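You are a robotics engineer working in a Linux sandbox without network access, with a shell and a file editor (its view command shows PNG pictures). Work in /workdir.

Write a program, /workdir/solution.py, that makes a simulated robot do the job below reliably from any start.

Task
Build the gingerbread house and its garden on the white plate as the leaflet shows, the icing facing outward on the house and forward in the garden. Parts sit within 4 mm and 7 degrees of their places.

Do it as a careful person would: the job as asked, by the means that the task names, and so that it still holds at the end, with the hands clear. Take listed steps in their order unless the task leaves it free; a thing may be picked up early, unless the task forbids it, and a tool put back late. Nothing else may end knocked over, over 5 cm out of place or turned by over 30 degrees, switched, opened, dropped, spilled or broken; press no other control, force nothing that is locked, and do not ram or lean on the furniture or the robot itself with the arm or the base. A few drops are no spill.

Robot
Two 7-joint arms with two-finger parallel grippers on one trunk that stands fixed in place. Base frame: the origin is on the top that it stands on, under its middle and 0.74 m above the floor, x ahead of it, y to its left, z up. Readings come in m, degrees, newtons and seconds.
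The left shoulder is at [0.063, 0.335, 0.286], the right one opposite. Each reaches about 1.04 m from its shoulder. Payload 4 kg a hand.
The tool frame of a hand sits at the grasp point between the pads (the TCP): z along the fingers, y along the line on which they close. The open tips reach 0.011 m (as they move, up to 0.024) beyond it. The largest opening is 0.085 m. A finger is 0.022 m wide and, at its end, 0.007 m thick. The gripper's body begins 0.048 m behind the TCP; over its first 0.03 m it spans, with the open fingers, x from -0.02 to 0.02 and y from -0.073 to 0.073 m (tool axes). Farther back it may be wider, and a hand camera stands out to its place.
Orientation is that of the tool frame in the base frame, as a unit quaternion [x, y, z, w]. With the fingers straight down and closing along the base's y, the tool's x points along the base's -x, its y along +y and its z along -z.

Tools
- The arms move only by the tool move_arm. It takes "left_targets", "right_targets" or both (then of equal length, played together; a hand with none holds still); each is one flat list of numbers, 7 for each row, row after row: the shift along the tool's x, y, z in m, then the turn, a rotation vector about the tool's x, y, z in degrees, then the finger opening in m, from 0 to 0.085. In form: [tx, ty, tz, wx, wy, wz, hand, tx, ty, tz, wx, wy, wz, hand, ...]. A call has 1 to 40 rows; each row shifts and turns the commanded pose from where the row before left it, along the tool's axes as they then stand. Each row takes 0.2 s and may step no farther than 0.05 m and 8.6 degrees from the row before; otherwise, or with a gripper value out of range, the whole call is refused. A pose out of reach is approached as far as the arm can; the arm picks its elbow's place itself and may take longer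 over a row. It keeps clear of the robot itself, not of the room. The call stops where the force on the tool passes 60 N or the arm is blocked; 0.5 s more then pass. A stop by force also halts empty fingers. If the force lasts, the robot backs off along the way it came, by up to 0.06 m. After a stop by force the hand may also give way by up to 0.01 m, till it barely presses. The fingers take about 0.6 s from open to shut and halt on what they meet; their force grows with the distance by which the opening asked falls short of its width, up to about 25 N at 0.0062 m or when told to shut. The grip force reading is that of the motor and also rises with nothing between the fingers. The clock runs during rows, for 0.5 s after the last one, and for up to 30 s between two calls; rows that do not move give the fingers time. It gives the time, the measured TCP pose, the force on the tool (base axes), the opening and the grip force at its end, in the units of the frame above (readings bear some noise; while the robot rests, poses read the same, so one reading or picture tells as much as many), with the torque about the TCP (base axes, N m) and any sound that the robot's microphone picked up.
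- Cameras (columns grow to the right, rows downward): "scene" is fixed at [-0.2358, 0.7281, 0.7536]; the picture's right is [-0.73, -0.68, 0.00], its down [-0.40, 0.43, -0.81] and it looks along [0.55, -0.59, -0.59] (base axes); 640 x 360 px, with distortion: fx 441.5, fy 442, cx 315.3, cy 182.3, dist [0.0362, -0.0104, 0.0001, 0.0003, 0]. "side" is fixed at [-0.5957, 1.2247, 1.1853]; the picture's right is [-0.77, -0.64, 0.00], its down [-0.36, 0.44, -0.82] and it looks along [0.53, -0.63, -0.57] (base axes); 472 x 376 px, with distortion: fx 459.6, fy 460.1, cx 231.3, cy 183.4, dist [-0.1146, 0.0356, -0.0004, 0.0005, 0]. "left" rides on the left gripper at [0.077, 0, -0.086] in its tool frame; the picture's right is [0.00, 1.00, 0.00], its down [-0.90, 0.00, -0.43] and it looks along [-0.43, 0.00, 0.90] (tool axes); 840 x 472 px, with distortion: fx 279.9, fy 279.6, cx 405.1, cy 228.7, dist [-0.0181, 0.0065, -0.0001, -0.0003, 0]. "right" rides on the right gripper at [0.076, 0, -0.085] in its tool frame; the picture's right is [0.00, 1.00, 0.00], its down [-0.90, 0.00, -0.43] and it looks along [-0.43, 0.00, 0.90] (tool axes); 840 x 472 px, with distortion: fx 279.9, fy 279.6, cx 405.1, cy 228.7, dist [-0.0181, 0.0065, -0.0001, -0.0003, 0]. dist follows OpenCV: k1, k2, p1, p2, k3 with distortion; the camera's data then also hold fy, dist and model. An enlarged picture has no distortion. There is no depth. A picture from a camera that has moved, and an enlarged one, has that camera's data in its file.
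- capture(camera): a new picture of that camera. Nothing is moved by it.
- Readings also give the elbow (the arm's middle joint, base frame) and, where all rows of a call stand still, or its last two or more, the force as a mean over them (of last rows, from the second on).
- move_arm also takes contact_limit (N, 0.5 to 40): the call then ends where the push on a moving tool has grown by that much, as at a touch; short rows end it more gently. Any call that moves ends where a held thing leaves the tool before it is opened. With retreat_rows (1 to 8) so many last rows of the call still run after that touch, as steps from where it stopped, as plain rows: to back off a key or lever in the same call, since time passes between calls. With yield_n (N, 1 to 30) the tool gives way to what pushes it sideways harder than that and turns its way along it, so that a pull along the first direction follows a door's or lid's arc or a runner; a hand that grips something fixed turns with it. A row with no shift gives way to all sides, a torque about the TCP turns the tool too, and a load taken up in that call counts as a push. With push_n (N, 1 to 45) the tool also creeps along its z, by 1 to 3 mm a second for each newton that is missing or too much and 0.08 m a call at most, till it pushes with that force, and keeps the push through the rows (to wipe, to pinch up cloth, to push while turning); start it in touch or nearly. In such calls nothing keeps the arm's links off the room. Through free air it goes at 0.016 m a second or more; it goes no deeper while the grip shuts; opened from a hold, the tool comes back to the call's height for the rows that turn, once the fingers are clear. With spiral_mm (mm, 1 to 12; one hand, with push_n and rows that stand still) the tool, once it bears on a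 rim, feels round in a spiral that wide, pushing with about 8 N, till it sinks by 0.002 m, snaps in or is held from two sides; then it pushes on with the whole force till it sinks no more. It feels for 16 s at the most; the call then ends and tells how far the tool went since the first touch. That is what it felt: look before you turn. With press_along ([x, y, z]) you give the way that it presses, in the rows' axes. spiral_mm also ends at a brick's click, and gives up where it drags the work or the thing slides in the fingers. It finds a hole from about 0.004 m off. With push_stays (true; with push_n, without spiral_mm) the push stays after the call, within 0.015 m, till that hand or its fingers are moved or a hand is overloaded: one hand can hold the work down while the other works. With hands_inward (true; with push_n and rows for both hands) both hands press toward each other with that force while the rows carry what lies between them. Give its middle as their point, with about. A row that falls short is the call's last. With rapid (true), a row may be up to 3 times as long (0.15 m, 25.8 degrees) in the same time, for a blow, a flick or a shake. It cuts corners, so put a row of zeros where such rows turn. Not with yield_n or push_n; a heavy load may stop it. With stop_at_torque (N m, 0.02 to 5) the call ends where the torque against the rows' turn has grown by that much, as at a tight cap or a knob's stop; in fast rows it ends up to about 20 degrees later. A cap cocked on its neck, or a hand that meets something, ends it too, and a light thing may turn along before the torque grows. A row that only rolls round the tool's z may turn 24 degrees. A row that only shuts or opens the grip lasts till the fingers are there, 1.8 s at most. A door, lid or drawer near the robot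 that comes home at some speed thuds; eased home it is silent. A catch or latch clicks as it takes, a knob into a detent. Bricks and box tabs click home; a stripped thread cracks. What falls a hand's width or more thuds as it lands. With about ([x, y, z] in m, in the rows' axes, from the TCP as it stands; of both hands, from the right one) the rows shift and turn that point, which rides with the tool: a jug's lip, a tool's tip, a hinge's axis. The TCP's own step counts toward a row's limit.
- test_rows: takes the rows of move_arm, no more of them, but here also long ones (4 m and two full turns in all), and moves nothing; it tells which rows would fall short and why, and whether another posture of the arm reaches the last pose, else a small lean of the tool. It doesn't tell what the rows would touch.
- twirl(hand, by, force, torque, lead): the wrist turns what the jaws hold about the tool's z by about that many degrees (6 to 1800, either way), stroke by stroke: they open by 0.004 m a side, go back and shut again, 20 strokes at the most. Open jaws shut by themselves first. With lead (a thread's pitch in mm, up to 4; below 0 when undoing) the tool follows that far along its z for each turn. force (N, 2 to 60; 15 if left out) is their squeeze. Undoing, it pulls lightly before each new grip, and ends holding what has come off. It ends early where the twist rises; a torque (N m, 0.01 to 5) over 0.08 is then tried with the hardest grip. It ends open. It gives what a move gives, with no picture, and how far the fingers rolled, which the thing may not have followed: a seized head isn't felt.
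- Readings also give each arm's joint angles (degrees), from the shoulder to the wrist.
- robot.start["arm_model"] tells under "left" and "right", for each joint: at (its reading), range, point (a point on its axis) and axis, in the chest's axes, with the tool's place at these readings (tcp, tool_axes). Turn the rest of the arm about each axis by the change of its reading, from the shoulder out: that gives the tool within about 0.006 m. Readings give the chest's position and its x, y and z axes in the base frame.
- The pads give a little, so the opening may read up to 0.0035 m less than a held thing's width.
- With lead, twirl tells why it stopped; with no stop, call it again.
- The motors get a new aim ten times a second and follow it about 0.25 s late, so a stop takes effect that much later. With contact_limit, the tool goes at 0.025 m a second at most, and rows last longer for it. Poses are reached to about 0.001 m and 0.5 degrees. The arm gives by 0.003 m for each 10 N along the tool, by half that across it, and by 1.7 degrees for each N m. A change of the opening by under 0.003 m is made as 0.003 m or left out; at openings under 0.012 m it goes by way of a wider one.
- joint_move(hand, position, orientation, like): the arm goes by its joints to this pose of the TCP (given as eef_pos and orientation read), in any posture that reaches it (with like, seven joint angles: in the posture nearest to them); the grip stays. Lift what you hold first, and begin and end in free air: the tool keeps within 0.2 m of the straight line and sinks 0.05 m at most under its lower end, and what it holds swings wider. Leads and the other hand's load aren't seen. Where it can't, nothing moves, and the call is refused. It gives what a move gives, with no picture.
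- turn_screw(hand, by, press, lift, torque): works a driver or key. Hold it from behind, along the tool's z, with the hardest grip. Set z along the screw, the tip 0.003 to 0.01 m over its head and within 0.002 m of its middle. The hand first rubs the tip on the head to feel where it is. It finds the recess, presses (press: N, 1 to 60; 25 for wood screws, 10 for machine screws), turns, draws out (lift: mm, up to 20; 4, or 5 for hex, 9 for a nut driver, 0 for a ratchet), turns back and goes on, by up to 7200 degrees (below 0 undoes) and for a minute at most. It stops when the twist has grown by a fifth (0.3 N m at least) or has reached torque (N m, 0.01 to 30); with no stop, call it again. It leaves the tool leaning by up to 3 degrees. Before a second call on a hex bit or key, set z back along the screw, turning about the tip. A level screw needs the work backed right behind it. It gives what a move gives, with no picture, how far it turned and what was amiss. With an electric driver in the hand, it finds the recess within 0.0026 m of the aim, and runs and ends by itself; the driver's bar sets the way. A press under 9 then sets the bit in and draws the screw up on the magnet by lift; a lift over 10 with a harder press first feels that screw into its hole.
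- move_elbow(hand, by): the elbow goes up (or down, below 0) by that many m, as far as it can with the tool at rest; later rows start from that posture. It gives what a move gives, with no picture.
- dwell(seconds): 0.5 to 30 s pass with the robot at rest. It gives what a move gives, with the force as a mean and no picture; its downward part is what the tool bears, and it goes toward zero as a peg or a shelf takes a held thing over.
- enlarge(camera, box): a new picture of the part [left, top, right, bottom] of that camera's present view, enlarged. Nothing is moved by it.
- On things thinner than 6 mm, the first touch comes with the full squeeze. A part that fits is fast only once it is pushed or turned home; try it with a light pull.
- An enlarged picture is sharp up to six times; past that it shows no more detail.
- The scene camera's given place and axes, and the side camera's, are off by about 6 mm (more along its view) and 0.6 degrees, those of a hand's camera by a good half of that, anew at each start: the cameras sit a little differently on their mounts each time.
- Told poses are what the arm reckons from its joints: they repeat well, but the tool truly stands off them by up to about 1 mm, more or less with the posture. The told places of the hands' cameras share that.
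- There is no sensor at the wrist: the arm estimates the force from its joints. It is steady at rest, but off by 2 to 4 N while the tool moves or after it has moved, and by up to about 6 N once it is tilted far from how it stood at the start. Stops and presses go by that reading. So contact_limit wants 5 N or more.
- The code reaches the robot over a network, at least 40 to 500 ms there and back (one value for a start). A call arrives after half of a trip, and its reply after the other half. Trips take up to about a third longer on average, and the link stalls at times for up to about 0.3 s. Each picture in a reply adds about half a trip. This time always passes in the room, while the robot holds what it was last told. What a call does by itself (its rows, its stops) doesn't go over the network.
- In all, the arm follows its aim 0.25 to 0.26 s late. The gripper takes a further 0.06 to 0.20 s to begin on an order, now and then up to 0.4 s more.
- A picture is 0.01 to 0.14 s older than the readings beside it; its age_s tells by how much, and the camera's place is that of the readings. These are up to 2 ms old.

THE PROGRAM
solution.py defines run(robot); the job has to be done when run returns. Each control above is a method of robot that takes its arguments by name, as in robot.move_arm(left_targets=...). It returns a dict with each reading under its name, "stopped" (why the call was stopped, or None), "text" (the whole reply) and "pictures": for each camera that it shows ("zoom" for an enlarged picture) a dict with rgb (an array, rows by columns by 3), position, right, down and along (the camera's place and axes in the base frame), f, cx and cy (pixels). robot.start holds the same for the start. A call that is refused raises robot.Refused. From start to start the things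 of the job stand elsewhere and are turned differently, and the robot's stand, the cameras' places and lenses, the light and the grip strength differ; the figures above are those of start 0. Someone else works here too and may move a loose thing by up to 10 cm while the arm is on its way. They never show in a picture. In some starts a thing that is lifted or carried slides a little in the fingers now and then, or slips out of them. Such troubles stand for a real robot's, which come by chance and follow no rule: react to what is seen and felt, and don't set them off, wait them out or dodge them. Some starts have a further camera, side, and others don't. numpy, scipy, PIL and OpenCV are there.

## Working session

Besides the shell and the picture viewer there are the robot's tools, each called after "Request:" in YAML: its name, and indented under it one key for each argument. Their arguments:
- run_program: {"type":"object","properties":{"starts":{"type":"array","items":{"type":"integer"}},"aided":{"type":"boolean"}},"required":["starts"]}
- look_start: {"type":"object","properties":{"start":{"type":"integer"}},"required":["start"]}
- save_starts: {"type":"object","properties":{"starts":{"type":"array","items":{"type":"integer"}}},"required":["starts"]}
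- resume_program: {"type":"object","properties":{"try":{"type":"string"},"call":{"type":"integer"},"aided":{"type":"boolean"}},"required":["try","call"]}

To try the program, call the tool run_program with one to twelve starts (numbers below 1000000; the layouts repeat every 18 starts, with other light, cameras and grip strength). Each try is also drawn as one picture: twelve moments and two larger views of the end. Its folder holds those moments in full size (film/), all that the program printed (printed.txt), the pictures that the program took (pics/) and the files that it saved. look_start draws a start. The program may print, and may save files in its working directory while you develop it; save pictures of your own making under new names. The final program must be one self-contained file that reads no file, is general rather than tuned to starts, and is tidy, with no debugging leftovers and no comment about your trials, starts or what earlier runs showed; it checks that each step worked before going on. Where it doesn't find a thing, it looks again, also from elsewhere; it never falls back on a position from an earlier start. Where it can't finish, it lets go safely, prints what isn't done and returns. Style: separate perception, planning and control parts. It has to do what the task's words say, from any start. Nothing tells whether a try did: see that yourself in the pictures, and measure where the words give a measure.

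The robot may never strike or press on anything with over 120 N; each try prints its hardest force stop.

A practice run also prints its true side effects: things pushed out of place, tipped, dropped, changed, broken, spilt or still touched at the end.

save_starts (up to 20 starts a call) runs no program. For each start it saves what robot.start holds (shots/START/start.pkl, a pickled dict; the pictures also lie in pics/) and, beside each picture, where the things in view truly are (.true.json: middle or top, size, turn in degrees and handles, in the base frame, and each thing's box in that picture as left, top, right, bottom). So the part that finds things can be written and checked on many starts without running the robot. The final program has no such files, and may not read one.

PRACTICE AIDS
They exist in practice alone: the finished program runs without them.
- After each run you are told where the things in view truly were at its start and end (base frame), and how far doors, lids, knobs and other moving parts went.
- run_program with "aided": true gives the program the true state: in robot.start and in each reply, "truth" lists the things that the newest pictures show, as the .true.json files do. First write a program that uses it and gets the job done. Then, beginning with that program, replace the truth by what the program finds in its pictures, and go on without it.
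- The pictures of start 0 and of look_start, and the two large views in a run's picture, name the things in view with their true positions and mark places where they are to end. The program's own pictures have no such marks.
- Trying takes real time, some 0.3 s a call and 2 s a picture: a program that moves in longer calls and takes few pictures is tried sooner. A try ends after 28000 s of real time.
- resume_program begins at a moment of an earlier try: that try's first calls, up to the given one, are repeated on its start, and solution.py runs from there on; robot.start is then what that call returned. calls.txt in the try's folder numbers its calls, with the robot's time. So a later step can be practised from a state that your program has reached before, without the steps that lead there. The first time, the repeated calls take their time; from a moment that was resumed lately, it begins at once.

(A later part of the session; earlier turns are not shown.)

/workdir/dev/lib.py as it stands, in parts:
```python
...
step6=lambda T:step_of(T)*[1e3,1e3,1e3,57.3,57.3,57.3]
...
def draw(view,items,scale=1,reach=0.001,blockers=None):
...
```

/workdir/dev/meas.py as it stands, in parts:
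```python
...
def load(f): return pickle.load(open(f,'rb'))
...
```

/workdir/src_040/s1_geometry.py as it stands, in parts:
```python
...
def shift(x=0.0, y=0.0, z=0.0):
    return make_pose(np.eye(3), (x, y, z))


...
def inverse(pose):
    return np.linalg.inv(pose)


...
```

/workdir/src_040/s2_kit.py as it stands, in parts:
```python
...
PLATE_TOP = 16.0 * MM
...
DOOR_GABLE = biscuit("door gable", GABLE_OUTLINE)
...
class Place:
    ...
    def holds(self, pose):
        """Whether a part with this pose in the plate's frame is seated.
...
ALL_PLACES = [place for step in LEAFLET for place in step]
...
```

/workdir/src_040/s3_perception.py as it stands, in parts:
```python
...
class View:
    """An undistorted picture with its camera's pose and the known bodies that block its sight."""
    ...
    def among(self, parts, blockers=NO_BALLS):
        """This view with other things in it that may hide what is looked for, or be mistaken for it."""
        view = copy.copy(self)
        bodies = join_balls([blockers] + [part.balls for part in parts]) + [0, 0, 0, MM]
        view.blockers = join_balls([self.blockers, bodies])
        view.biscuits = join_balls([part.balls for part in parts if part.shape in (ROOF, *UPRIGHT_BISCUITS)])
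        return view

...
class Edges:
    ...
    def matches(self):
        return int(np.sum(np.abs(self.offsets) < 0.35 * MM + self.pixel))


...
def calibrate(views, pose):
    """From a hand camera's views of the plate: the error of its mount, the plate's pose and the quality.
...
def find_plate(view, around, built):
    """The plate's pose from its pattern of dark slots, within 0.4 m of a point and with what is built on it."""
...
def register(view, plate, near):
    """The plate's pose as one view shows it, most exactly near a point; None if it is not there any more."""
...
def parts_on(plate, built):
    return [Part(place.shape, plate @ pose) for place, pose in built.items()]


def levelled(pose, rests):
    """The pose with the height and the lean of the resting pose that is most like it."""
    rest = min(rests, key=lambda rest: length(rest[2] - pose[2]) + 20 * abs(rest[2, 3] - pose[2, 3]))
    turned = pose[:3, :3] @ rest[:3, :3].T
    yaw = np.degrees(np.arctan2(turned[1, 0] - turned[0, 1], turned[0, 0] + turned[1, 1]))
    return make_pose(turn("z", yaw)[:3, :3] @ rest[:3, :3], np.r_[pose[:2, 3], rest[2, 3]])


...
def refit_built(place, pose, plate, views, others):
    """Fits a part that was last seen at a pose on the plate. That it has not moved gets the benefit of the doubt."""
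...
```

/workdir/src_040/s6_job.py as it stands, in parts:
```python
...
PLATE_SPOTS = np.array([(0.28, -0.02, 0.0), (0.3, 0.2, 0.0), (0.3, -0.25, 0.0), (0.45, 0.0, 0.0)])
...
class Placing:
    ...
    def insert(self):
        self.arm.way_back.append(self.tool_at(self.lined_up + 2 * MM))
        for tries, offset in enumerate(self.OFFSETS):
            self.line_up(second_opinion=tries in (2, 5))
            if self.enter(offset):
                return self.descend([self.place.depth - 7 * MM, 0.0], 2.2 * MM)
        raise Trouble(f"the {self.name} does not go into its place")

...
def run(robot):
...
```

Request:
run_program:
  starts: [161,162,163,164,165,166,167,168,169,170]

```text
start 161: the program ran to its end; ended at 1456 s after 792 calls; force stops 0; side effects: none; picture: runs/040_start161/film.png
truly, at the start (base frame, m): building plate middle [0.268, 0.017, 0.008], turned -23.0 degrees; door gable middle [0.368, 0.384, 0.063], turned -90.0 degrees; window gable middle [0.443, 0.384, 0.063], turned -90.0 degrees; side wall biscuit middle [0.299, 0.384, 0.037], turned -90.0 degrees; side wall biscuit middle [0.234, 0.384, 0.037], turned -90.0 degrees; biscuit tree middle [0.421, -0.221, 0.043], turned -93.0 degrees; biscuit tree middle [0.417, -0.306, 0.043], turned -93.0 degrees; gingerbread man middle [0.413, -0.391, 0.04], turned -93.0 degrees; biscuit fence middle [0.243, -0.218, 0.026], turned -93.0 degrees; biscuit fence middle [0.328, -0.222, 0.026], turned -93.0 degrees; roof biscuit middle [0.411, 0.249, 0.016], turned -90.0 degrees; roof biscuit middle [0.267, 0.249, 0.016], turned -90.0 degrees; candy stick middle [0.279, -0.395, 0.021], turned -93.0 degrees; red lollipop middle [0.3, -0.329, 0.014], turned -40.0 degrees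; yellow lollipop middle [0.248, -0.318, 0.042], turned -93.0 degrees; yellow t-shirt middle [0.589, 0.03, 0.04], its own corners (two of the hem, then the upper outer ends) [[0.508, 0.035, 0.007], [0.584, 0.053, 0.006], [0.605, -0.068, 0.006], [0.528, 0.103, 0.008]], the middle of its top edge [0.681, -0.023, 0.007], 17% lying open
truly, at the end (base frame, m): building plate middle [0.268, 0.017, 0.008], turned -23.0 degrees; door gable middle [0.26, -0.001, 0.063], turned -23.0 degrees; window gable middle [0.299, 0.086, 0.063], turned 156.0 degrees; side wall biscuit middle [0.322, 0.025, 0.037], turned 67.0 degrees; side wall biscuit middle [0.237, 0.061, 0.037], turned -113.0 degrees; biscuit tree middle [0.2, 0.1, 0.043], turned -23.0 degrees; biscuit tree middle [0.376, 0.024, 0.043], turned -23.0 degrees; gingerbread man middle [0.237, -0.056, 0.04], turned -24.0 degrees; biscuit fence middle [0.304, -0.084, 0.026], turned -23.0 degrees; biscuit fence middle [0.17, -0.026, 0.026], turned -24.0 degrees; roof biscuit middle [0.314, 0.027, 0.099], turned 156.0 degrees; roof biscuit middle [0.244, 0.058, 0.099], turned -24.0 degrees; candy stick middle [0.28, 0.043, 0.126], turned -24.0 degrees; red lollipop middle [0.17, 0.038, 0.042], turned -10.0 degrees; yellow lollipop middle [0.35, -0.04, 0.042], turned -131.0 degrees; leaflet middle [0.59, 0.41, 0.133], turned -90.0 degrees
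Setback: the fingers did not get hold of the yellow lollipop
Not done: door gable

start 162: the program ran to its end; ended at 1327 s after 782 calls; force stops 0; side effects: none; picture: runs/040_start162/film.png
truly, at the start (base frame, m): building plate middle [0.184, -0.012, 0.008], turned -90.0 degrees; door gable middle [0.318, 0.384, 0.063], turned -90.0 degrees; window gable middle [0.393, 0.384, 0.063], turned -90.0 degrees; side wall biscuit middle [0.249, 0.384, 0.037], turned -90.0 degrees; side wall biscuit middle [0.184, 0.384, 0.037], turned -90.0 degrees; biscuit tree middle [0.373, -0.221, 0.043], turned -90.0 degrees; biscuit tree middle [0.373, -0.306, 0.043], turned -90.0 degrees; gingerbread man middle [0.374, -0.391, 0.04], turned -90.0 degrees; biscuit fence middle [0.194, -0.227, 0.026], turned -90.0 degrees; biscuit fence middle [0.279, -0.227, 0.026], turned -90.0 degrees; roof biscuit middle [0.361, 0.249, 0.016], turned -90.0 degrees; roof biscuit middle [0.217, 0.249, 0.016], turned -90.0 degrees; candy stick middle [0.24, -0.402, 0.021], turned -90.0 degrees; red lollipop middle [0.336, -0.347, 0.014], turned 131.0 degrees; yellow lollipop middle [0.205, -0.327, 0.042], turned -90.0 degrees; yellow t-shirt middle [0.539, 0.03, 0.04], its own corners (two of the hem, then the upper outer ends) [[0.458, 0.035, 0.007], [0.534, 0.053, 0.006], [0.555, -0.068, 0.006], [0.478, 0.103, 0.008]], the middle of its top edge [0.631, -0.023, 0.007], 17% lying open
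truly, at the end (base frame, m): building plate middle [0.184, -0.012, 0.008], turned -90.0 degrees; door gable middle [0.165, -0.012, 0.063], turned -90.0 degrees; window gable middle [0.26, -0.013, 0.063], turned 90.0 degrees; side wall biscuit middle [0.213, 0.034, 0.037], turned 180.0 degrees; side wall biscuit middle [0.212, -0.059, 0.037], turned 0.0 degrees; biscuit tree middle [0.234, 0.083, 0.043], turned -90.0 degrees; biscuit tree middle [0.232, -0.109, 0.043], turned -90.0 degrees; gingerbread man middle [0.105, -0.012, 0.04], turned -90.0 degrees; biscuit fence middle [0.106, -0.084, 0.026], turned -90.0 degrees; biscuit fence middle [0.107, 0.061, 0.026], turned -90.0 degrees; roof biscuit middle [0.211, -0.051, 0.099], turned 90.0 degrees; roof biscuit middle [0.212, 0.026, 0.099], turned -90.0 degrees; candy stick middle [0.212, -0.012, 0.126], turned -90.0 degrees; red lollipop middle [0.166, 0.089, 0.042], turned 48.0 degrees; yellow lollipop middle [0.163, -0.113, 0.042], turned 145.0 degrees; leaflet middle [0.54, 0.41, 0.133], turned -90.0 degrees
The house and its garden are built.

start 163: the program ran to its end; ended at 1250 s after 764 calls; force stops 0; side effects: none; picture: runs/040_start163/film.png
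truly, at the start (base frame, m): building plate middle [0.283, -0.033, 0.008], turned -180.0 degrees; door gable middle [0.368, 0.334, 0.063], turned -90.0 degrees; window gable middle [0.443, 0.334, 0.063], turned -90.0 degrees; side wall biscuit middle [0.299, 0.334, 0.037], turned -90.0 degrees; side wall biscuit middle [0.234, 0.334, 0.037], turned -90.0 degrees; biscuit tree middle [0.423, -0.257, 0.043], turned -85.0 degrees; biscuit tree middle [0.43, -0.342, 0.043], turned -85.0 degrees; gingerbread man middle [0.437, -0.427, 0.04], turned -85.0 degrees; biscuit fence middle [0.245, -0.277, 0.026], turned -85.0 degrees; biscuit fence middle [0.33, -0.27, 0.026], turned -85.0 degrees; roof biscuit middle [0.411, 0.199, 0.016], turned -90.0 degrees; roof biscuit middle [0.267, 0.199, 0.016], turned -90.0 degrees; candy stick middle [0.305, -0.448, 0.021], turned -85.0 degrees; red lollipop middle [0.314, -0.408, 0.014], turned 141.0 degrees; yellow lollipop middle [0.263, -0.376, 0.042], turned -85.0 degrees; blue biscuit tray middle [0.336, -0.35, 0.01], turned -85.0 degrees
truly, at the end (base frame, m): building plate middle [0.283, -0.033, 0.008], turned -180.0 degrees; door gable middle [0.282, -0.013, 0.063], turned -180.0 degrees; window gable middle [0.283, -0.109, 0.063], turned 0.0 degrees; side wall biscuit middle [0.329, -0.061, 0.037], turned 90.0 degrees; side wall biscuit middle [0.236, -0.061, 0.037], turned -90.0 degrees; biscuit tree middle [0.186, -0.082, 0.043], turned -180.0 degrees; biscuit tree middle [0.379, -0.081, 0.043], turned -180.0 degrees; gingerbread man middle [0.282, 0.047, 0.04], turned -180.0 degrees; biscuit fence middle [0.209, 0.045, 0.026], turned -180.0 degrees; biscuit fence middle [0.355, 0.045, 0.026], turned 180.0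 degrees; roof biscuit middle [0.321, -0.061, 0.099], turned -180.0 degrees; roof biscuit middle [0.244, -0.061, 0.099], turned 0.0 degrees; candy stick middle [0.282, -0.061, 0.126], turned 0.0 degrees; red lollipop middle [0.38, -0.012, 0.042], turned -116.0 degrees; yellow lollipop middle [0.185, -0.013, 0.042], turned 32.0 degrees; leaflet middle [0.59, 0.36, 0.133], turned -90.0 degrees
The house and its garden are built.

start 164: the program ran to its end; ended at 1454 s after 779 calls; force stops 0; side effects: none; picture: runs/040_start164/film.png
truly, at the start (base frame, m): building plate middle [0.262, -0.007, 0.008], turned -86.0 degrees; door gable middle [0.368, 0.384, 0.063], turned -90.0 degrees; window gable middle [0.443, 0.384, 0.063], turned -90.0 degrees; side wall biscuit middle [0.299, 0.384, 0.037], turned -90.0 degrees; side wall biscuit middle [0.234, 0.384, 0.037], turned -90.0 degrees; biscuit tree middle [0.407, -0.244, 0.043], turned -98.0 degrees; biscuit tree middle [0.395, -0.329, 0.043], turned -98.0 degrees; gingerbread man middle [0.382, -0.413, 0.04], turned -98.0 degrees; biscuit fence middle [0.23, -0.223, 0.026], turned -98.0 degrees; biscuit fence middle [0.314, -0.236, 0.026], turned -98.0 degrees; roof biscuit middle [0.411, 0.249, 0.016], turned -90.0 degrees; roof biscuit middle [0.267, 0.249, 0.016], turned -90.0 degrees; candy stick middle [0.249, -0.403, 0.021], turned -98.0 degrees; red lollipop middle [0.258, -0.36, 0.014], turned 82.0 degrees; yellow lollipop middle [0.225, -0.324, 0.042], turned -98.0 degrees; yellow t-shirt middle [0.589, 0.03, 0.04], its own corners (two of the hem, then the upper outer ends) [[0.508, 0.035, 0.007], [0.584, 0.053, 0.006], [0.605, -0.068, 0.006], [0.528, 0.103, 0.008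]], the middle of its top edge [0.681, -0.023, 0.007], 17% lying open
truly, at the end (base frame, m): building plate middle [0.262, -0.007, 0.008], turned -86.0 degrees; door gable middle [0.242, -0.008, 0.063], turned -86.0 degrees; window gable middle [0.337, -0.002, 0.063], turned 94.0 degrees; side wall biscuit middle [0.293, -0.051, 0.037], turned 4.0 degrees; side wall biscuit middle [0.287, 0.041, 0.037], turned -176.0 degrees; biscuit tree middle [0.304, 0.092, 0.043], turned -86.0 degrees; biscuit tree middle [0.316, -0.099, 0.043], turned -86.0 degrees; gingerbread man middle [0.183, -0.012, 0.04], turned -86.0 degrees; biscuit fence middle [0.189, -0.085, 0.026], turned -87.0 degrees; biscuit fence middle [0.18, 0.061, 0.026], turned -87.0 degrees; roof biscuit middle [0.292, -0.043, 0.099], turned 94.0 degrees; roof biscuit middle [0.287, 0.033, 0.099], turned -86.0 degrees; candy stick middle [0.29, -0.005, 0.126], turned -86.0 degrees; red lollipop middle [0.236, 0.09, 0.042], turned -37.0 degrees; yellow lollipop middle [0.25, -0.104, 0.042], turned -79.0 degrees; leaflet middle [0.594, 0.413, 0.133], turned -91.0 degrees
Setback: the roof is not where it was
The house and its garden are built.

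start 165: the program ran to its end; ended at 1474 s after 895 calls; force stops 0; side effects: none; picture: runs/040_start165/film.png
truly, at the start (base frame, m): building plate middle [0.268, 0.02, 0.008], turned 7.0 degrees; door gable middle [0.368, 0.384, 0.063], turned -90.0 degrees; window gable middle [0.443, 0.384, 0.063], turned -90.0 degrees; side wall biscuit middle [0.299, 0.384, 0.037], turned -90.0 degrees; side wall biscuit middle [0.234, 0.384, 0.037], turned -90.0 degrees; biscuit tree middle [0.405, -0.252, 0.043], turned -98.0 degrees; biscuit tree middle [0.393, -0.336, 0.043], turned -98.0 degrees; gingerbread man middle [0.382, -0.421, 0.04], turned -98.0 degrees; biscuit fence middle [0.227, -0.233, 0.026], turned -98.0 degrees; biscuit fence middle [0.312, -0.244, 0.026], turned -98.0 degrees; roof biscuit middle [0.411, 0.249, 0.016], turned -90.0 degrees; roof biscuit middle [0.267, 0.249, 0.016], turned -90.0 degrees; candy stick middle [0.248, -0.412, 0.021], turned -98.0 degrees; red lollipop middle [0.276, -0.369, 0.014], turned -17.0 degrees; yellow lollipop middle [0.224, -0.333, 0.042], turned -98.0 degrees; yellow t-shirt middle [0.589, 0.03, 0.04], its own corners (two of the hem, then the upper outer ends) [[0.508, 0.035, 0.007], [0.584, 0.053, 0.006], [0.605, -0.068, 0.006], [0.528, 0.103, 0.008]], the middle of its top edge [0.681, -0.023, 0.007], 17% lying open
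truly, at the end (base frame, m): building plate middle [0.268, 0.02, 0.008], turned 7.0 degrees; door gable middle [0.271, 0.001, 0.063], turned 7.0 degrees; window gable middle [0.26, 0.096, 0.063], turned -173.0 degrees; side wall biscuit middle [0.311, 0.054, 0.037], turned 97.0 degrees; side wall biscuit middle [0.219, 0.043, 0.037], turned -84.0 degrees; biscuit tree middle [0.167, 0.058, 0.043], turned 6.0 degrees; biscuit tree middle [0.358, 0.08, 0.043], turned 6.0 degrees; gingerbread man middle [0.278, -0.058, 0.04], turned 7.0 degrees; biscuit fence middle [0.205, -0.066, 0.026], turned 7.0 degrees; biscuit fence middle [0.35, -0.049, 0.026], turned 7.0 degrees; roof biscuit middle [0.303, 0.053, 0.099], turned -173.0 degrees; roof biscuit middle [0.227, 0.045, 0.099], turned -173.0 degrees; candy stick middle [0.265, 0.048, 0.126], turned 7.0 degrees; red lollipop middle [0.173, -0.01, 0.042], turned 2.0 degrees; yellow lollipop middle [0.366, 0.013, 0.042], turned -123.0 degrees; leaflet middle [0.601, 0.413, 0.133], turned -91.0 degrees
The house and its garden are built.

start 166: the program ran to its end; ended at 1358 s after 773 calls; force stops 0; side effects: none; picture: runs/040_start166/film.png
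truly, at the start (base frame, m): building plate middle [0.309, -0.017, 0.008], turned -87.0 degrees; door gable middle [0.368, 0.384, 0.063], turned -90.0 degrees; window gable middle [0.443, 0.384, 0.063], turned -90.0 degrees; side wall biscuit middle [0.299, 0.384, 0.037], turned -90.0 degrees; side wall biscuit middle [0.234, 0.384, 0.037], turned -90.0 degrees; biscuit tree middle [0.394, -0.231, 0.043], turned -91.0 degrees; biscuit tree middle [0.393, -0.316, 0.043], turned -91.0 degrees; gingerbread man middle [0.393, -0.401, 0.04], turned -91.0 degrees; biscuit fence middle [0.215, -0.234, 0.026], turned -91.0 degrees; biscuit fence middle [0.3, -0.235, 0.026], turned -91.0 degrees; roof biscuit middle [0.411, 0.249, 0.016], turned -90.0 degrees; roof biscuit middle [0.267, 0.249, 0.016], turned -90.0 degrees; candy stick middle [0.259, -0.409, 0.021], turned -91.0 degrees; red lollipop middle [0.331, -0.34, 0.014], turned -19.0 degrees; yellow lollipop middle [0.224, -0.334, 0.042], turned -91.0 degrees; yellow t-shirt middle [0.589, 0.03, 0.04], its own corners (two of the hem, then the upper outer ends) [[0.508, 0.035, 0.007], [0.584, 0.053, 0.006], [0.605, -0.068, 0.006], [0.528, 0.103, 0.008]], the middle of its top edge [0.681, -0.023, 0.007], 17% lying open
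truly, at the end (base frame, m): building plate middle [0.309, -0.017, 0.008], turned -87.0 degrees; door gable middle [0.289, -0.018, 0.063], turned -87.0 degrees; window gable middle [0.385, -0.014, 0.063], turned 93.0 degrees; side wall biscuit middle [0.34, -0.063, 0.037], turned 3.0 degrees; side wall biscuit middle [0.335, 0.03, 0.037], turned -177.0 degrees; biscuit tree middle [0.353, 0.08, 0.043], turned -87.0 degrees; biscuit tree middle [0.362, -0.111, 0.043], turned -87.0 degrees; gingerbread man middle [0.23, -0.022, 0.04], turned -87.0 degrees; biscuit fence middle [0.235, -0.095, 0.026], turned -87.0 degrees; biscuit fence middle [0.227, 0.051, 0.026], turned -87.0 degrees; roof biscuit middle [0.335, 0.022, 0.099], turned -87.0 degrees; roof biscuit middle [0.34, -0.054, 0.099], turned 93.0 degrees; candy stick middle [0.338, -0.016, 0.126], turned -87.0 degrees; red lollipop middle [0.286, 0.077, 0.042], turned -37.0 degrees; yellow lollipop middle [0.294, -0.116, 0.042], turned 166.0 degrees; leaflet middle [0.59, 0.41, 0.133], turned -90.0 degrees
The house and its garden are built.

start 167: the program ran to its end; ended at 1422 s after 753 calls; force stops 0; side effects: none; picture: runs/040_start167/film.png
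truly, at the start (base frame, m): building plate middle [0.317, 0.014, 0.008], turned -91.0 degrees; door gable middle [0.368, 0.384, 0.063], turned -90.0 degrees; window gable middle [0.443, 0.384, 0.063], turned -90.0 degrees; side wall biscuit middle [0.299, 0.384, 0.037], turned -90.0 degrees; side wall biscuit middle [0.234, 0.384, 0.037], turned -90.0 degrees; biscuit tree middle [0.419, -0.261, 0.043], turned -103.0 degrees; biscuit tree middle [0.4, -0.343, 0.043], turned -103.0 degrees; gingerbread man middle [0.382, -0.426, 0.04], turned -103.0 degrees; biscuit fence middle [0.243, -0.226, 0.026], turned -103.0 degrees; biscuit fence middle [0.326, -0.245, 0.026], turned -103.0 degrees; roof biscuit middle [0.411, 0.249, 0.016], turned -90.0 degrees; roof biscuit middle [0.267, 0.249, 0.016], turned -90.0 degrees; candy stick middle [0.249, -0.407, 0.021], turned -103.0 degrees; red lollipop middle [0.287, -0.263, 0.014], turned 24.0 degrees; yellow lollipop middle [0.231, -0.326, 0.042], turned -103.0 degrees; yellow t-shirt middle [0.589, 0.03, 0.04], its own corners (two of the hem, then the upper outer ends) [[0.508, 0.035, 0.007], [0.584, 0.053, 0.006], [0.605, -0.068, 0.006], [0.528, 0.103, 0.008]], the middle of its top edge [0.681, -0.023, 0.007], 17% lying open
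truly, at the end (base frame, m): building plate middle [0.317, 0.013, 0.008], turned -91.0 degrees; door gable middle [0.297, 0.013, 0.063], turned -91.0 degrees; window gable middle [0.392, 0.013, 0.063], turned 89.0 degrees; side wall biscuit middle [0.344, -0.033, 0.037], turned -1.0 degrees; side wall biscuit middle [0.345, 0.06, 0.037], turned 179.0 degrees; biscuit tree middle [0.364, -0.084, 0.043], turned -90.0 degrees; biscuit tree middle [0.367, 0.109, 0.043], turned -91.0 degrees; gingerbread man middle [0.237, 0.014, 0.04], turned -90.0 degrees; biscuit fence middle [0.238, -0.059, 0.026], turned -90.0 degrees; biscuit fence middle [0.239, 0.088, 0.026], turned -91.0 degrees; roof biscuit middle [0.344, -0.025, 0.099], turned 90.0 degrees; roof biscuit middle [0.345, 0.051, 0.099], turned -90.0 degrees; candy stick middle [0.345, 0.013, 0.126], turned -90.0 degrees; red lollipop middle [0.298, 0.112, 0.042], turned -27.0 degrees; yellow lollipop middle [0.296, -0.084, 0.042], turned -144.0 degrees; leaflet middle [0.59, 0.41, 0.133], turned -90.0 degrees
The house and its garden are built.

start 168: the program ran to its end; ended at 1396 s after 789 calls; force stops 0; side effects: none; picture: runs/040_start168/film.png
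truly, at the start (base frame, m): building plate middle [0.299, -0.039, 0.008], turned -2.0 degrees; door gable middle [0.368, 0.334, 0.063], turned -90.0 degrees; window gable middle [0.443, 0.334, 0.063], turned -90.0 degrees; side wall biscuit middle [0.299, 0.334, 0.037], turned -90.0 degrees; side wall biscuit middle [0.234, 0.334, 0.037], turned -90.0 degrees; biscuit tree middle [0.391, -0.259, 0.043], turned -89.0 degrees; biscuit tree middle [0.392, -0.344, 0.043], turned -89.0 degrees; gingerbread man middle [0.393, -0.429, 0.04], turned -89.0 degrees; biscuit fence middle [0.213, -0.266, 0.026], turned -89.0 degrees; biscuit fence middle [0.298, -0.265, 0.026], turned -89.0 degrees; roof biscuit middle [0.411, 0.199, 0.016], turned -90.0 degrees; roof biscuit middle [0.267, 0.199, 0.016], turned -90.0 degrees; candy stick middle [0.259, -0.44, 0.021], turned -89.0 degrees; red lollipop middle [0.265, -0.4, 0.014], turned 99.0 degrees; yellow lollipop middle [0.224, -0.366, 0.042], turned -89.0 degrees; yellow t-shirt middle [0.589, -0.02, 0.04], its own corners (two of the hem, then the upper outer ends) [[0.508, -0.015, 0.007], [0.584, 0.003, 0.006], [0.605, -0.118, 0.006], [0.528, 0.053, 0.008]], the middle of its top edge [0.681, -0.073, 0.007], 17% lying open
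truly, at the end (base frame, m): building plate middle [0.299, -0.039, 0.008], turned -2.0 degrees; door gable middle [0.298, -0.059, 0.063], turned -2.0 degrees; window gable middle [0.302, 0.036, 0.063], turned 178.0 degrees; side wall biscuit middle [0.254, -0.01, 0.037], turned -92.0 degrees; side wall biscuit middle [0.346, -0.013, 0.037], turned 88.0 degrees; biscuit tree middle [0.205, 0.013, 0.043], turned -2.0 degrees; biscuit tree middle [0.397, 0.006, 0.043], turned -2.0 degrees; gingerbread man middle [0.296, -0.119, 0.04], turned -2.0 degrees; biscuit fence middle [0.224, -0.115, 0.026], turned -2.0 degrees; biscuit fence middle [0.369, -0.12, 0.026], turned -2.0 degrees; roof biscuit middle [0.262, -0.009, 0.099], turned -2.0 degrees; roof biscuit middle [0.338, -0.013, 0.099], turned -2.0 degrees; candy stick middle [0.3, -0.011, 0.126], turned -2.0 degrees; red lollipop middle [0.2, -0.056, 0.042], turned 84.0 degrees; yellow lollipop middle [0.395, -0.06, 0.042], turned -129.0 degrees; leaflet middle [0.59, 0.36, 0.133], turned -90.0 degrees
The house and its garden are built.

start 169: the program ran to its end; ended at 1406 s after 858 calls; force stops 0; side effects: none; picture: runs/040_start169/film.png
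truly, at the start (base frame, m): building plate middle [0.264, -0.049, 0.008], turned -91.0 degrees; door gable middle [0.318, 0.334, 0.063], turned -90.0 degrees; window gable middle [0.393, 0.334, 0.063], turned -90.0 degrees; side wall biscuit middle [0.249, 0.334, 0.037], turned -90.0 degrees; side wall biscuit middle [0.184, 0.334, 0.037], turned -90.0 degrees; biscuit tree middle [0.38, -0.26, 0.043], turned -92.0 degrees; biscuit tree middle [0.377, -0.345, 0.043], turned -92.0 degrees; gingerbread man middle [0.375, -0.43, 0.04], turned -92.0 degrees; biscuit fence middle [0.201, -0.26, 0.026], turned -92.0 degrees; biscuit fence middle [0.286, -0.262, 0.026], turned -92.0 degrees; roof biscuit middle [0.361, 0.199, 0.016], turned -90.0 degrees; roof biscuit middle [0.217, 0.199, 0.016], turned -90.0 degrees; candy stick middle [0.241, -0.436, 0.021], turned -92.0 degrees; red lollipop middle [0.34, -0.295, 0.014], turned 62.0 degrees; yellow lollipop middle [0.208, -0.36, 0.042], turned -92.0 degrees; yellow t-shirt middle [0.539, -0.02, 0.04], its own corners (two of the hem, then the upper outer ends) [[0.458, -0.015, 0.007], [0.534, 0.003, 0.006], [0.555, -0.118, 0.006], [0.478, 0.053, 0.008]], the middle of its top edge [0.631, -0.073, 0.007], 17% lying open
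truly, at the end (base frame, m): building plate middle [0.264, -0.049, 0.008], turned -91.0 degrees; door gable middle [0.244, -0.049, 0.063], turned -91.0 degrees; window gable middle [0.34, -0.051, 0.063], turned 89.0 degrees; side wall biscuit middle [0.291, -0.096, 0.037], turned -1.0 degrees; side wall biscuit middle [0.293, -0.003, 0.037], turned 179.0 degrees; biscuit tree middle [0.315, 0.046, 0.043], turned -91.0 degrees; biscuit tree middle [0.31, -0.146, 0.043], turned -91.0 degrees; gingerbread man middle [0.185, -0.047, 0.04], turned -91.0 degrees; biscuit fence middle [0.187, 0.026, 0.026], turned -91.0 degrees; biscuit fence middle [0.185, -0.12, 0.026], turned -91.0 degrees; roof biscuit middle [0.293, -0.011, 0.099], turned -91.0 degrees; roof biscuit middle [0.292, -0.088, 0.099], turned 89.0 degrees; candy stick middle [0.292, -0.05, 0.126], turned -91.0 degrees; red lollipop middle [0.246, 0.05, 0.042], turned -42.0 degrees; yellow lollipop middle [0.242, -0.146, 0.042], turned 146.0 degrees; leaflet middle [0.54, 0.36, 0.133], turned -90.0 degrees
The house and its garden are built.

start 170: the program ran to its end; ended at 1417 s after 717 calls; force stops 0; side effects: none; picture: runs/040_start170/film.png
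truly, at the start (base frame, m): building plate middle [0.228, -0.002, 0.008], turned 103.0 degrees; door gable middle [0.368, 0.384, 0.063], turned -90.0 degrees; window gable middle [0.443, 0.384, 0.063], turned -90.0 degrees; side wall biscuit middle [0.299, 0.384, 0.037], turned -90.0 degrees; side wall biscuit middle [0.234, 0.384, 0.037], turned -90.0 degrees; biscuit tree middle [0.385, -0.233, 0.043], turned -88.0 degrees; biscuit tree middle [0.388, -0.318, 0.043], turned -88.0 degrees; gingerbread man middle [0.391, -0.403, 0.04], turned -88.0 degrees; biscuit fence middle [0.206, -0.245, 0.026], turned -88.0 degrees; biscuit fence middle [0.291, -0.242, 0.026], turned -88.0 degrees; roof biscuit middle [0.411, 0.249, 0.016], turned -90.0 degrees; roof biscuit middle [0.267, 0.249, 0.016], turned -90.0 degrees; candy stick middle [0.258, -0.418, 0.021], turned -88.0 degrees; red lollipop middle [0.318, -0.336, 0.014], turned 180.0 degrees; yellow lollipop middle [0.22, -0.345, 0.042], turned -88.0 degrees; yellow t-shirt middle [0.589, 0.03, 0.04], its own corners (two of the hem, then the upper outer ends) [[0.508, 0.035, 0.007], [0.584, 0.053, 0.006], [0.605, -0.068, 0.006], [0.528, 0.103, 0.008]], the middle of its top edge [0.681, -0.023, 0.007], 17% lying open
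truly, at the end (base frame, m): building plate middle [0.228, -0.002, 0.008], turned 103.0 degrees; door gable middle [0.248, 0.002, 0.063], turned 103.0 degrees; window gable middle [0.154, -0.019, 0.063], turned -77.0 degrees; side wall biscuit middle [0.191, 0.037, 0.037], turned -167.0 degrees; side wall biscuit middle [0.211, -0.054, 0.037], turned 13.0 degrees; biscuit tree middle [0.203, -0.106, 0.043], turned 103.0 degrees; biscuit tree middle [0.159, 0.08, 0.043], turned 103.0 degrees; gingerbread man middle [0.305, 0.015, 0.04], turned 104.0 degrees; biscuit fence middle [0.288, 0.086, 0.026], turned 104.0 degrees; biscuit fence middle [0.321, -0.056, 0.026], turned 103.0 degrees; roof biscuit middle [0.21, -0.046, 0.099], turned 103.0 degrees; roof biscuit middle [0.192, 0.029, 0.099], turned -77.0 degrees; candy stick middle [0.201, -0.009, 0.126], turned 103.0 degrees; red lollipop middle [0.27, -0.093, 0.042], turned -51.0 degrees; yellow lollipop middle [0.226, 0.098, 0.042], turned -115.0 degrees; leaflet middle [0.59, 0.41, 0.133], turned -90.0 degrees
The house and its garden are built.
```

```bash
cd /workdir; ls runs/040_start165 runs/040_start165/film | head -40; head -12 runs/040_start165/calls.txt | cut -c1-260; cat dev/replay.py; ls runs/040_start165/pics | head -5; ls runs/040_start165/pics | wc -l
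```

```text
runs/040_start165:
calls.txt
film
film.png
pics
printed.txt
solution.py

runs/040_start165/film:
00_0s.png
01_52s.png
02_95s.png
03_174s.png
04_246s.png
05_344s.png
06_532s.png
07_730s.png
08_951s.png
09_1111s.png
10_1297s.png
11_1474s.png
1 2.5 s joint_move
2 4.6 s joint_move
3 6.7 s joint_move
4 8.6 s joint_move
5 9.5 s joint_move
6 12.3 s joint_move
7 15.1 s joint_move
8 15.3 s enlarge
9 17.7 s joint_move
10 20.8 s joint_move
11 20.9 s enlarge
12 25.0 s joint_move
"""Replays a run's pictures in order to the program (kinematic robot); prints memory."""
import sys,glob,json,resource,time,tracemalloc
sys.path.insert(0,'/workdir/dev')
import lib
from lib import *
G=vars(lib)
def pic(f):
    d=json.load(open(f)); d['rgb']=cv2.imread(f[:-4]+'png')[...,::-1].copy(); return d
class Out(Exception): pass
class Fake:
    class Refused(Exception): pass
    def __init__(s,d,k):
        s.start=load(f'/workdir/shots/{k}/start.pkl'); s.kin={a:Kinematics(s.start,a) for a in ('left','right')}
        s.q={a:np.radians(s.start[a+'_joint angles']) for a in s.kin}; s.T={a:s.kin[a].tool for a in s.kin}; s.g={a:.085 for a in s.kin}
        s.files=sorted(glob.glob(d+'/pics/*_zoom.json'),key=lambda f:int(f.split('/')[-1].split('_')[0])); s.n=0
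    def reply(s):
        r=dict(stopped=None,time=0,text='')
        for a in s.kin:
            r.update({a+'_eef_pos':s.T[a][:3,3],a+'_orientation':Rotation.from_matrix(s.T[a][:3,:3]).as_quat(),a+'_joint angles':np.degrees(s.q[a]),a+'_ft_force':[0,0,0],a+'_finger_gap':s.g[a],a+'_gripper_force':5})
        return r
    def joint_move(s,hand,position,orientation,like):
        s.q[hand]=np.radians(like); s.T[hand]=make_pose(Rotation.from_quat(orientation).as_matrix(),position); return s.reply()
    def move_arm(s,left_targets=None,right_targets=None,**kw):
        a='left' if left_targets else 'right'; rows=np.reshape(left_targets or right_targets,(-1,7))
        for r in rows: s.T[a]=s.T[a]@nudge(np.r_[r[:3],np.radians(r[3:6])]); s.g[a]=r[6]
        s.q[a]=s.kin[a].solve(s.T[a][None])[0][0]; return s.reply()
    def enlarge(s,camera,box):
        print('pic',s.n,'rss %.0f peak %.0f cpu %.0f'%(rss(),resource.getrusage(0).ru_maxrss/1024,time.process_time()),flush=True)
        if s.n>=min(len(s.files),LIMIT): raise Out()
        s.n+=1; return dict(pictures=dict(zoom=pic(s.files[s.n-1])))
LIMIT=int(sys.argv[3]) if len(sys.argv)>3 else 999
nop=lambda *a,**k:None
G.update(begin=nop,restore=nop,save_state=nop,give_up=nop,log=lambda *a:print('   ',*a) if str(a[0]).startswith(('==','cal','TR')) else None,report_parts=lambda ps:print('    found',[p.shape.name for p in ps]))
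print('rss at import',rss())
try: run(Fake(sys.argv[1],int(sys.argv[2])))
except Out: pass
000_left.json
000_left.png
000_right.json
000_right.png
000_scene.json
484
```

View /workdir/runs/040_start165/film.png

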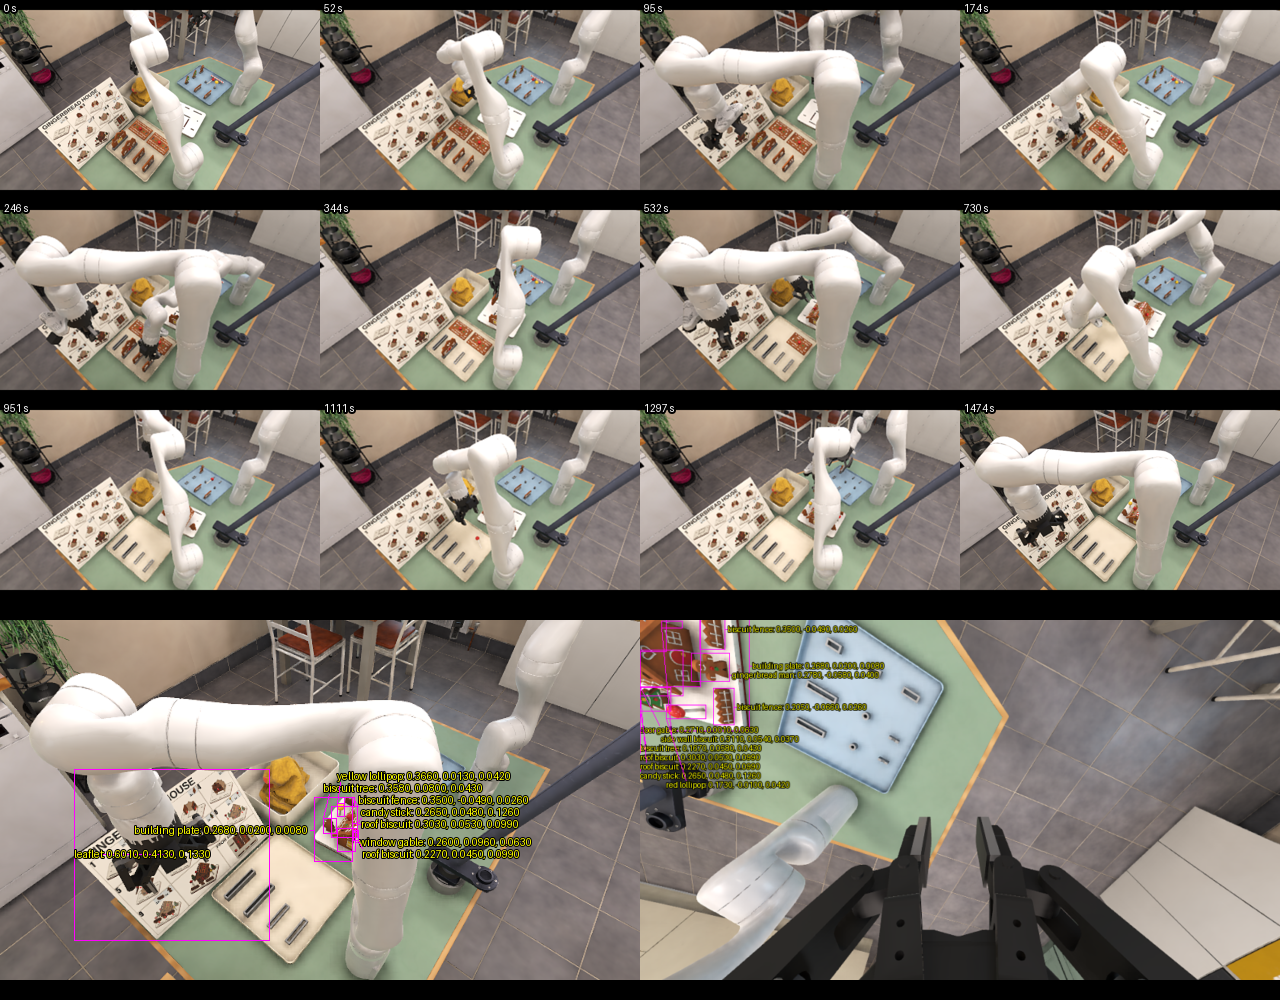

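```bash
cd /workdir; python3 - <<'EOF'
import json,glob,cv2,numpy as np
for k in (2,3):
  for f in glob.glob(f'shots/{k}/pics/*.true.json'):
    for t in json.load(open(f)) if isinstance(json.load(open(f)),list) else json.load(open(f)).get('things',[]):
        if 'leaflet' in t['name']: print(f,t)
for s in (165,164):
    fs=sorted(glob.glob(f'runs/040_start{s}/film/*.png')); a=cv2.imread(fs[0]); print(a.shape)
    ims=[cv2.imread(f) for f in fs]
    d=[np.clip(np.abs(i.astype(int)-a)*3,0,255).astype(np.uint8) for i in ims[1:7]]
    cv2.imwrite(f'v/d{s}.png',np.vstack([np.hstack(d[:3]),np.hstack(d[3:])])); print([f.split('/')[-1] for f in fs[1:7]])
EOF
```

```text
(400, 640, 3)
['01_52s.png', '02_95s.png', '03_174s.png', '04_246s.png', '05_344s.png', '06_532s.png']
(400, 640, 3)
['01_39s.png', '02_91s.png', '03_187s.png', '04_261s.png', '05_363s.png', '06_504s.png']
```

View /workdir/v/d165.png

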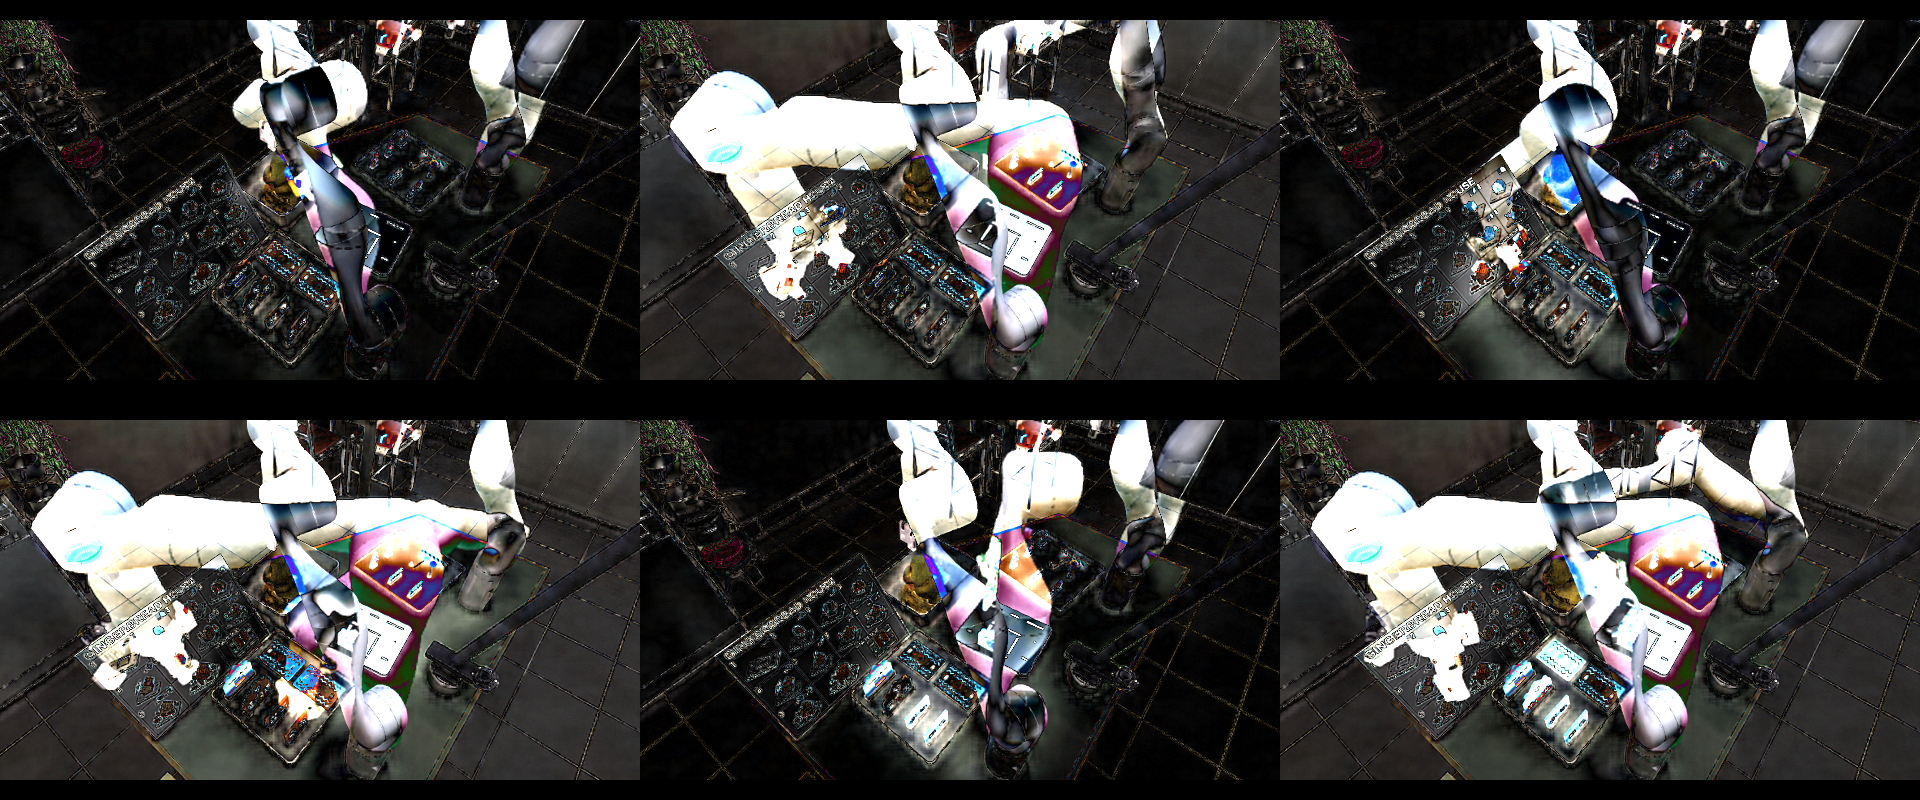

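```bash
cd /workdir; python3 - <<'EOF'
import json,glob,cv2,numpy as np
f=glob.glob('shots/2/pics/*.true.json')[0]; d=json.load(open(f)); print(type(d), [t['name'] for t in (d if isinstance(d,list) else d['things'])] if d else d)
import subprocess; print(subprocess.run("grep -l leaflet shots/*/pics/*.true.json | head -3",shell=True,capture_output=True,text=True).stdout)
fs=sorted(glob.glob('runs/040_start165/film/*.png')); ims=[cv2.imread(f,0) for f in fs]
for name,(x,y) in dict(a=(200,190),b=(150,300),c=(110,262),d=(190,262)).items():
    t=ims[1][y-14:y+14,x-14:x+14]; out=[]
    for f,i in zip(fs,ims):
        r=cv2.matchTemplate(i[y-24:y+24,x-24:x+24],t,cv2.TM_CCOEFF_NORMED); k=np.unravel_index(r.argmax(),r.shape)
        out.append('%s:%s'%(f.split('_')[-1][:-4],(int(k[1]-10),int(k[0]-10)) if r.max()>0.7 else '-'))
    print(name,' '.join(out))
EOF
cat runs/040_start165/printed.txt; cat runs/040_start165/pics/$(ls runs/040_start165/pics | grep zoom.json | head -1)
```

```text
<class 'dict'> ['building plate', 'door gable', 'window gable', 'side wall biscuit', 'side wall biscuit', 'biscuit tree', 'biscuit tree', 'gingerbread man', 'biscuit fence', 'biscuit fence', 'roof biscuit', 'roof biscuit', 'candy stick', 'red lollipop', 'yellow lollipop', 'yellow t-shirt']

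a 0s:(0, 0) 52s:(0, 0) 95s:(0, 0) 174s:- 246s:(0, 0) 344s:(0, 0) 532s:(0, 0) 730s:(0, 0) 951s:(0, 0) 1111s:(0, 0) 1297s:(0, 0) 1474s:(0, 0)
b 0s:(0, 0) 52s:(0, 0) 95s:- 174s:(0, 0) 246s:(0, 0) 344s:(0, 0) 532s:(0, 0) 730s:(0, 0) 951s:(0, 0) 1111s:(0, 0) 1297s:(0, 0) 1474s:(0, 0)
c 0s:(0, 0) 52s:(0, 0) 95s:(0, 0) 174s:(0, 0) 246s:- 344s:(0, 0) 532s:- 730s:(0, 0) 951s:(0, 0) 1111s:(0, 0) 1297s:(0, 0) 1474s:-
d 0s:(0, 0) 52s:(0, 0) 95s:- 174s:(-1, 0) 246s:- 344s:(0, 0) 532s:- 730s:(0, 0) 951s:(0, 0) 1111s:(0, 0) 1297s:(0, 0) 1474s:-
The house and its garden are built.
{"position": [0.2019, -0.0212, 0.4434], "right": [-0.0028, 1.0, 0.0039], "down": [0.9138, 0.0009, 0.406], "along": [0.406, 0.0046, -0.9138], "f": 423.8, "cx": 421.2, "cy": 344.2, "age_s": 0.107}
```

```bash
cd /workdir; cat > dev/inspectcase.py <<'EOF'
import sys,glob,json; sys.path.insert(0,'/workdir/dev')
from lib import *
def pic(f):
    d=json.load(open(f)); d['rgb']=cv2.imread(f[:-4]+'png')[...,::-1].copy(); return d
def setup(d,first):
    fs=sorted(glob.glob(d+'/pics/*_zoom.json'),key=lambda f:int(f.split('/')[-1].split('_')[0]))
    g=levelled(find_plate(View(pic(fs[0])),PLATE_SPOTS[0],{}).pose,[shift(z=PLATE_TOP)])
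    err,plate,q=calibrate([View(pic(f)) for f in fs[first:first+4]],g); print('cal',q,step6(err))
    return fs,err,plate
if __name__=='__main__':
    fs,err,plate=setup(sys.argv[1],int(sys.argv[2]))
    built={p:p.pose for p in ALL_PLACES}; views=[View(pic(f),err) for f in fs[-4:]]
    for v in views:
        s=register(v.among(parts_on(plate,built)),plate,plate[:3,3]); print(step6(inverse(plate)@s)); v.pose=plate@inverse(s)@v.pose
    for place in ALL_PLACES:
        others=parts_on(plate,{o:p for o,p in built.items() if o is not place})
        f=refit_built(place,place.pose,plate,views,others)
        print(place.shape.name,'q %.2f'%f.quality,[(e.matches(),e.expected) for e in f.traces],step6(inverse(plate@place.pose)@f.pose),place.holds(inverse(plate)@f.pose))
        if place.shape is DOOR_GABLE:
            for i,v in enumerate(views): cv2.imwrite(f'/workdir/v/i{i}.png',draw(v.among(others),[(place.shape,f.pose)]))
EOF
python3 dev/inspectcase.py runs/040_start161 1; python3 dev/mont.py 2 800 v/i0.png v/i1.png v/i2.png v/i3.png; grep -n "def holds" -A14 src/s2_kit.py
```

```text
cal 0.9784509681449094 [-2.46 -1.85  2.74 -0.27  0.15 -0.05]
[-0.1  -0.43  0.57 -0.06 -0.19  0.05]
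[ 0.56  0.21  0.19  0.04 -0.06  0.  ]
[ 0.83  0.47  0.23 -0.    0.06 -0.  ]
[ 0.3   0.62  0.37 -0.12  0.05  0.01]
window gable q 0.94 [(11, 11), (6, 6), (1, 4), (29, 29)] [-0.07  0.75  0.06  0.31  0.08  0.18] True
side wall q 0.35 [(7, 10), (0, 0), (0, 0), (0, 0)] [-3.34 -1.87 -0.1  -0.4   0.67 -1.13] False
side wall q 0.15 [(0, 0), (0, 0), (3, 6), (0, 0)] [-0.01  0.04  0.01  0.01  0.01 -0.03] True
door gable q 0.73 [(7, 25), (36, 38), (12, 12), (0, 0)] [ 0.2   0.52  0.01  0.19 -0.01  0.28] True
roof q 0.77 [(89, 98), (60, 118), (72, 86), (89, 99)] [ 0.39  0.24  0.14  0.08  0.38 -0.33] True
roof q 0.65 [(59, 95), (99, 119), (87, 101), (30, 107)] [-0.56 -0.04  0.36 -0.08  0.12 -0.1 ] True
candy stick q 0.64 [(50, 105), (116, 157), (27, 98), (143, 162)] [ 0.1   0.01  0.56  0.   -0.4  -0.29] True
tree q 0.72 [(49, 85), (44, 85), (65, 65), (75, 89)] [ 0.56 -0.44 -0.02 -0.23 -0.19  0.34] True
tree q 0.65 [(29, 57), (59, 102), (57, 73), (54, 76)] [-0.34 -0.16 -0.11  0.    0.13 -0.1 ] True
yellow lollipop q 0.88 [(57, 74), (79, 89), (71, 77), (88, 95)] [-1.08  0.23  0.87  0.25  0.52  0.  ] True
red lollipop q 0.91 [(54, 73), (89, 89), (55, 61), (85, 88)] [ 0.3   0.64  0.52  0.01 -0.15  0.  ] True
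fence q 0.92 [(71, 76), (66, 76), (45, 49), (49, 49)] [ 0.37  0.15 -0.25 -0.12 -0.14 -0.26] True
fence q 0.98 [(58, 60), (74, 76), (76, 76), (45, 47)] [-0.09 -0.16 -0.14 -0.12 -0.1   0.34] True
gingerbread man q 0.85 [(53, 78), (70, 80), (78, 79), (0, 0)] [ 0.17 -0.01  0.22 -0.09 -0.13  0.07] True
221:    def holds(self, pose):
222-        """Whether a part with this pose in the plate's frame is seated.
223-
224-        A lollipop leans a little in its hole. It is judged by its ball, as its stick is as white as the plate.
225-        """
226-        off = inverse(self.pose) @ pose
227-        if self.shape in LOLLIPOPS:
228-            moved = transform(off, BALL_HEIGHT * UP) - BALL_HEIGHT * UP
229-            return length(moved[:2]) < 7 * MM and abs(moved[2]) < 3.2 * MM
230-        along, across, upright = np.diag(off)[:3]
231-        cosine = {CANDY: abs(along), ROOF: min(abs(along), across)}.get(self.shape, min(along, across, upright))
232-        moved = length(transform(off, self.shape.centre) - self.shape.centre)
233-        return moved < 3.2 * MM and cosine > np.cos(np.radians(5))
234-
235-
```

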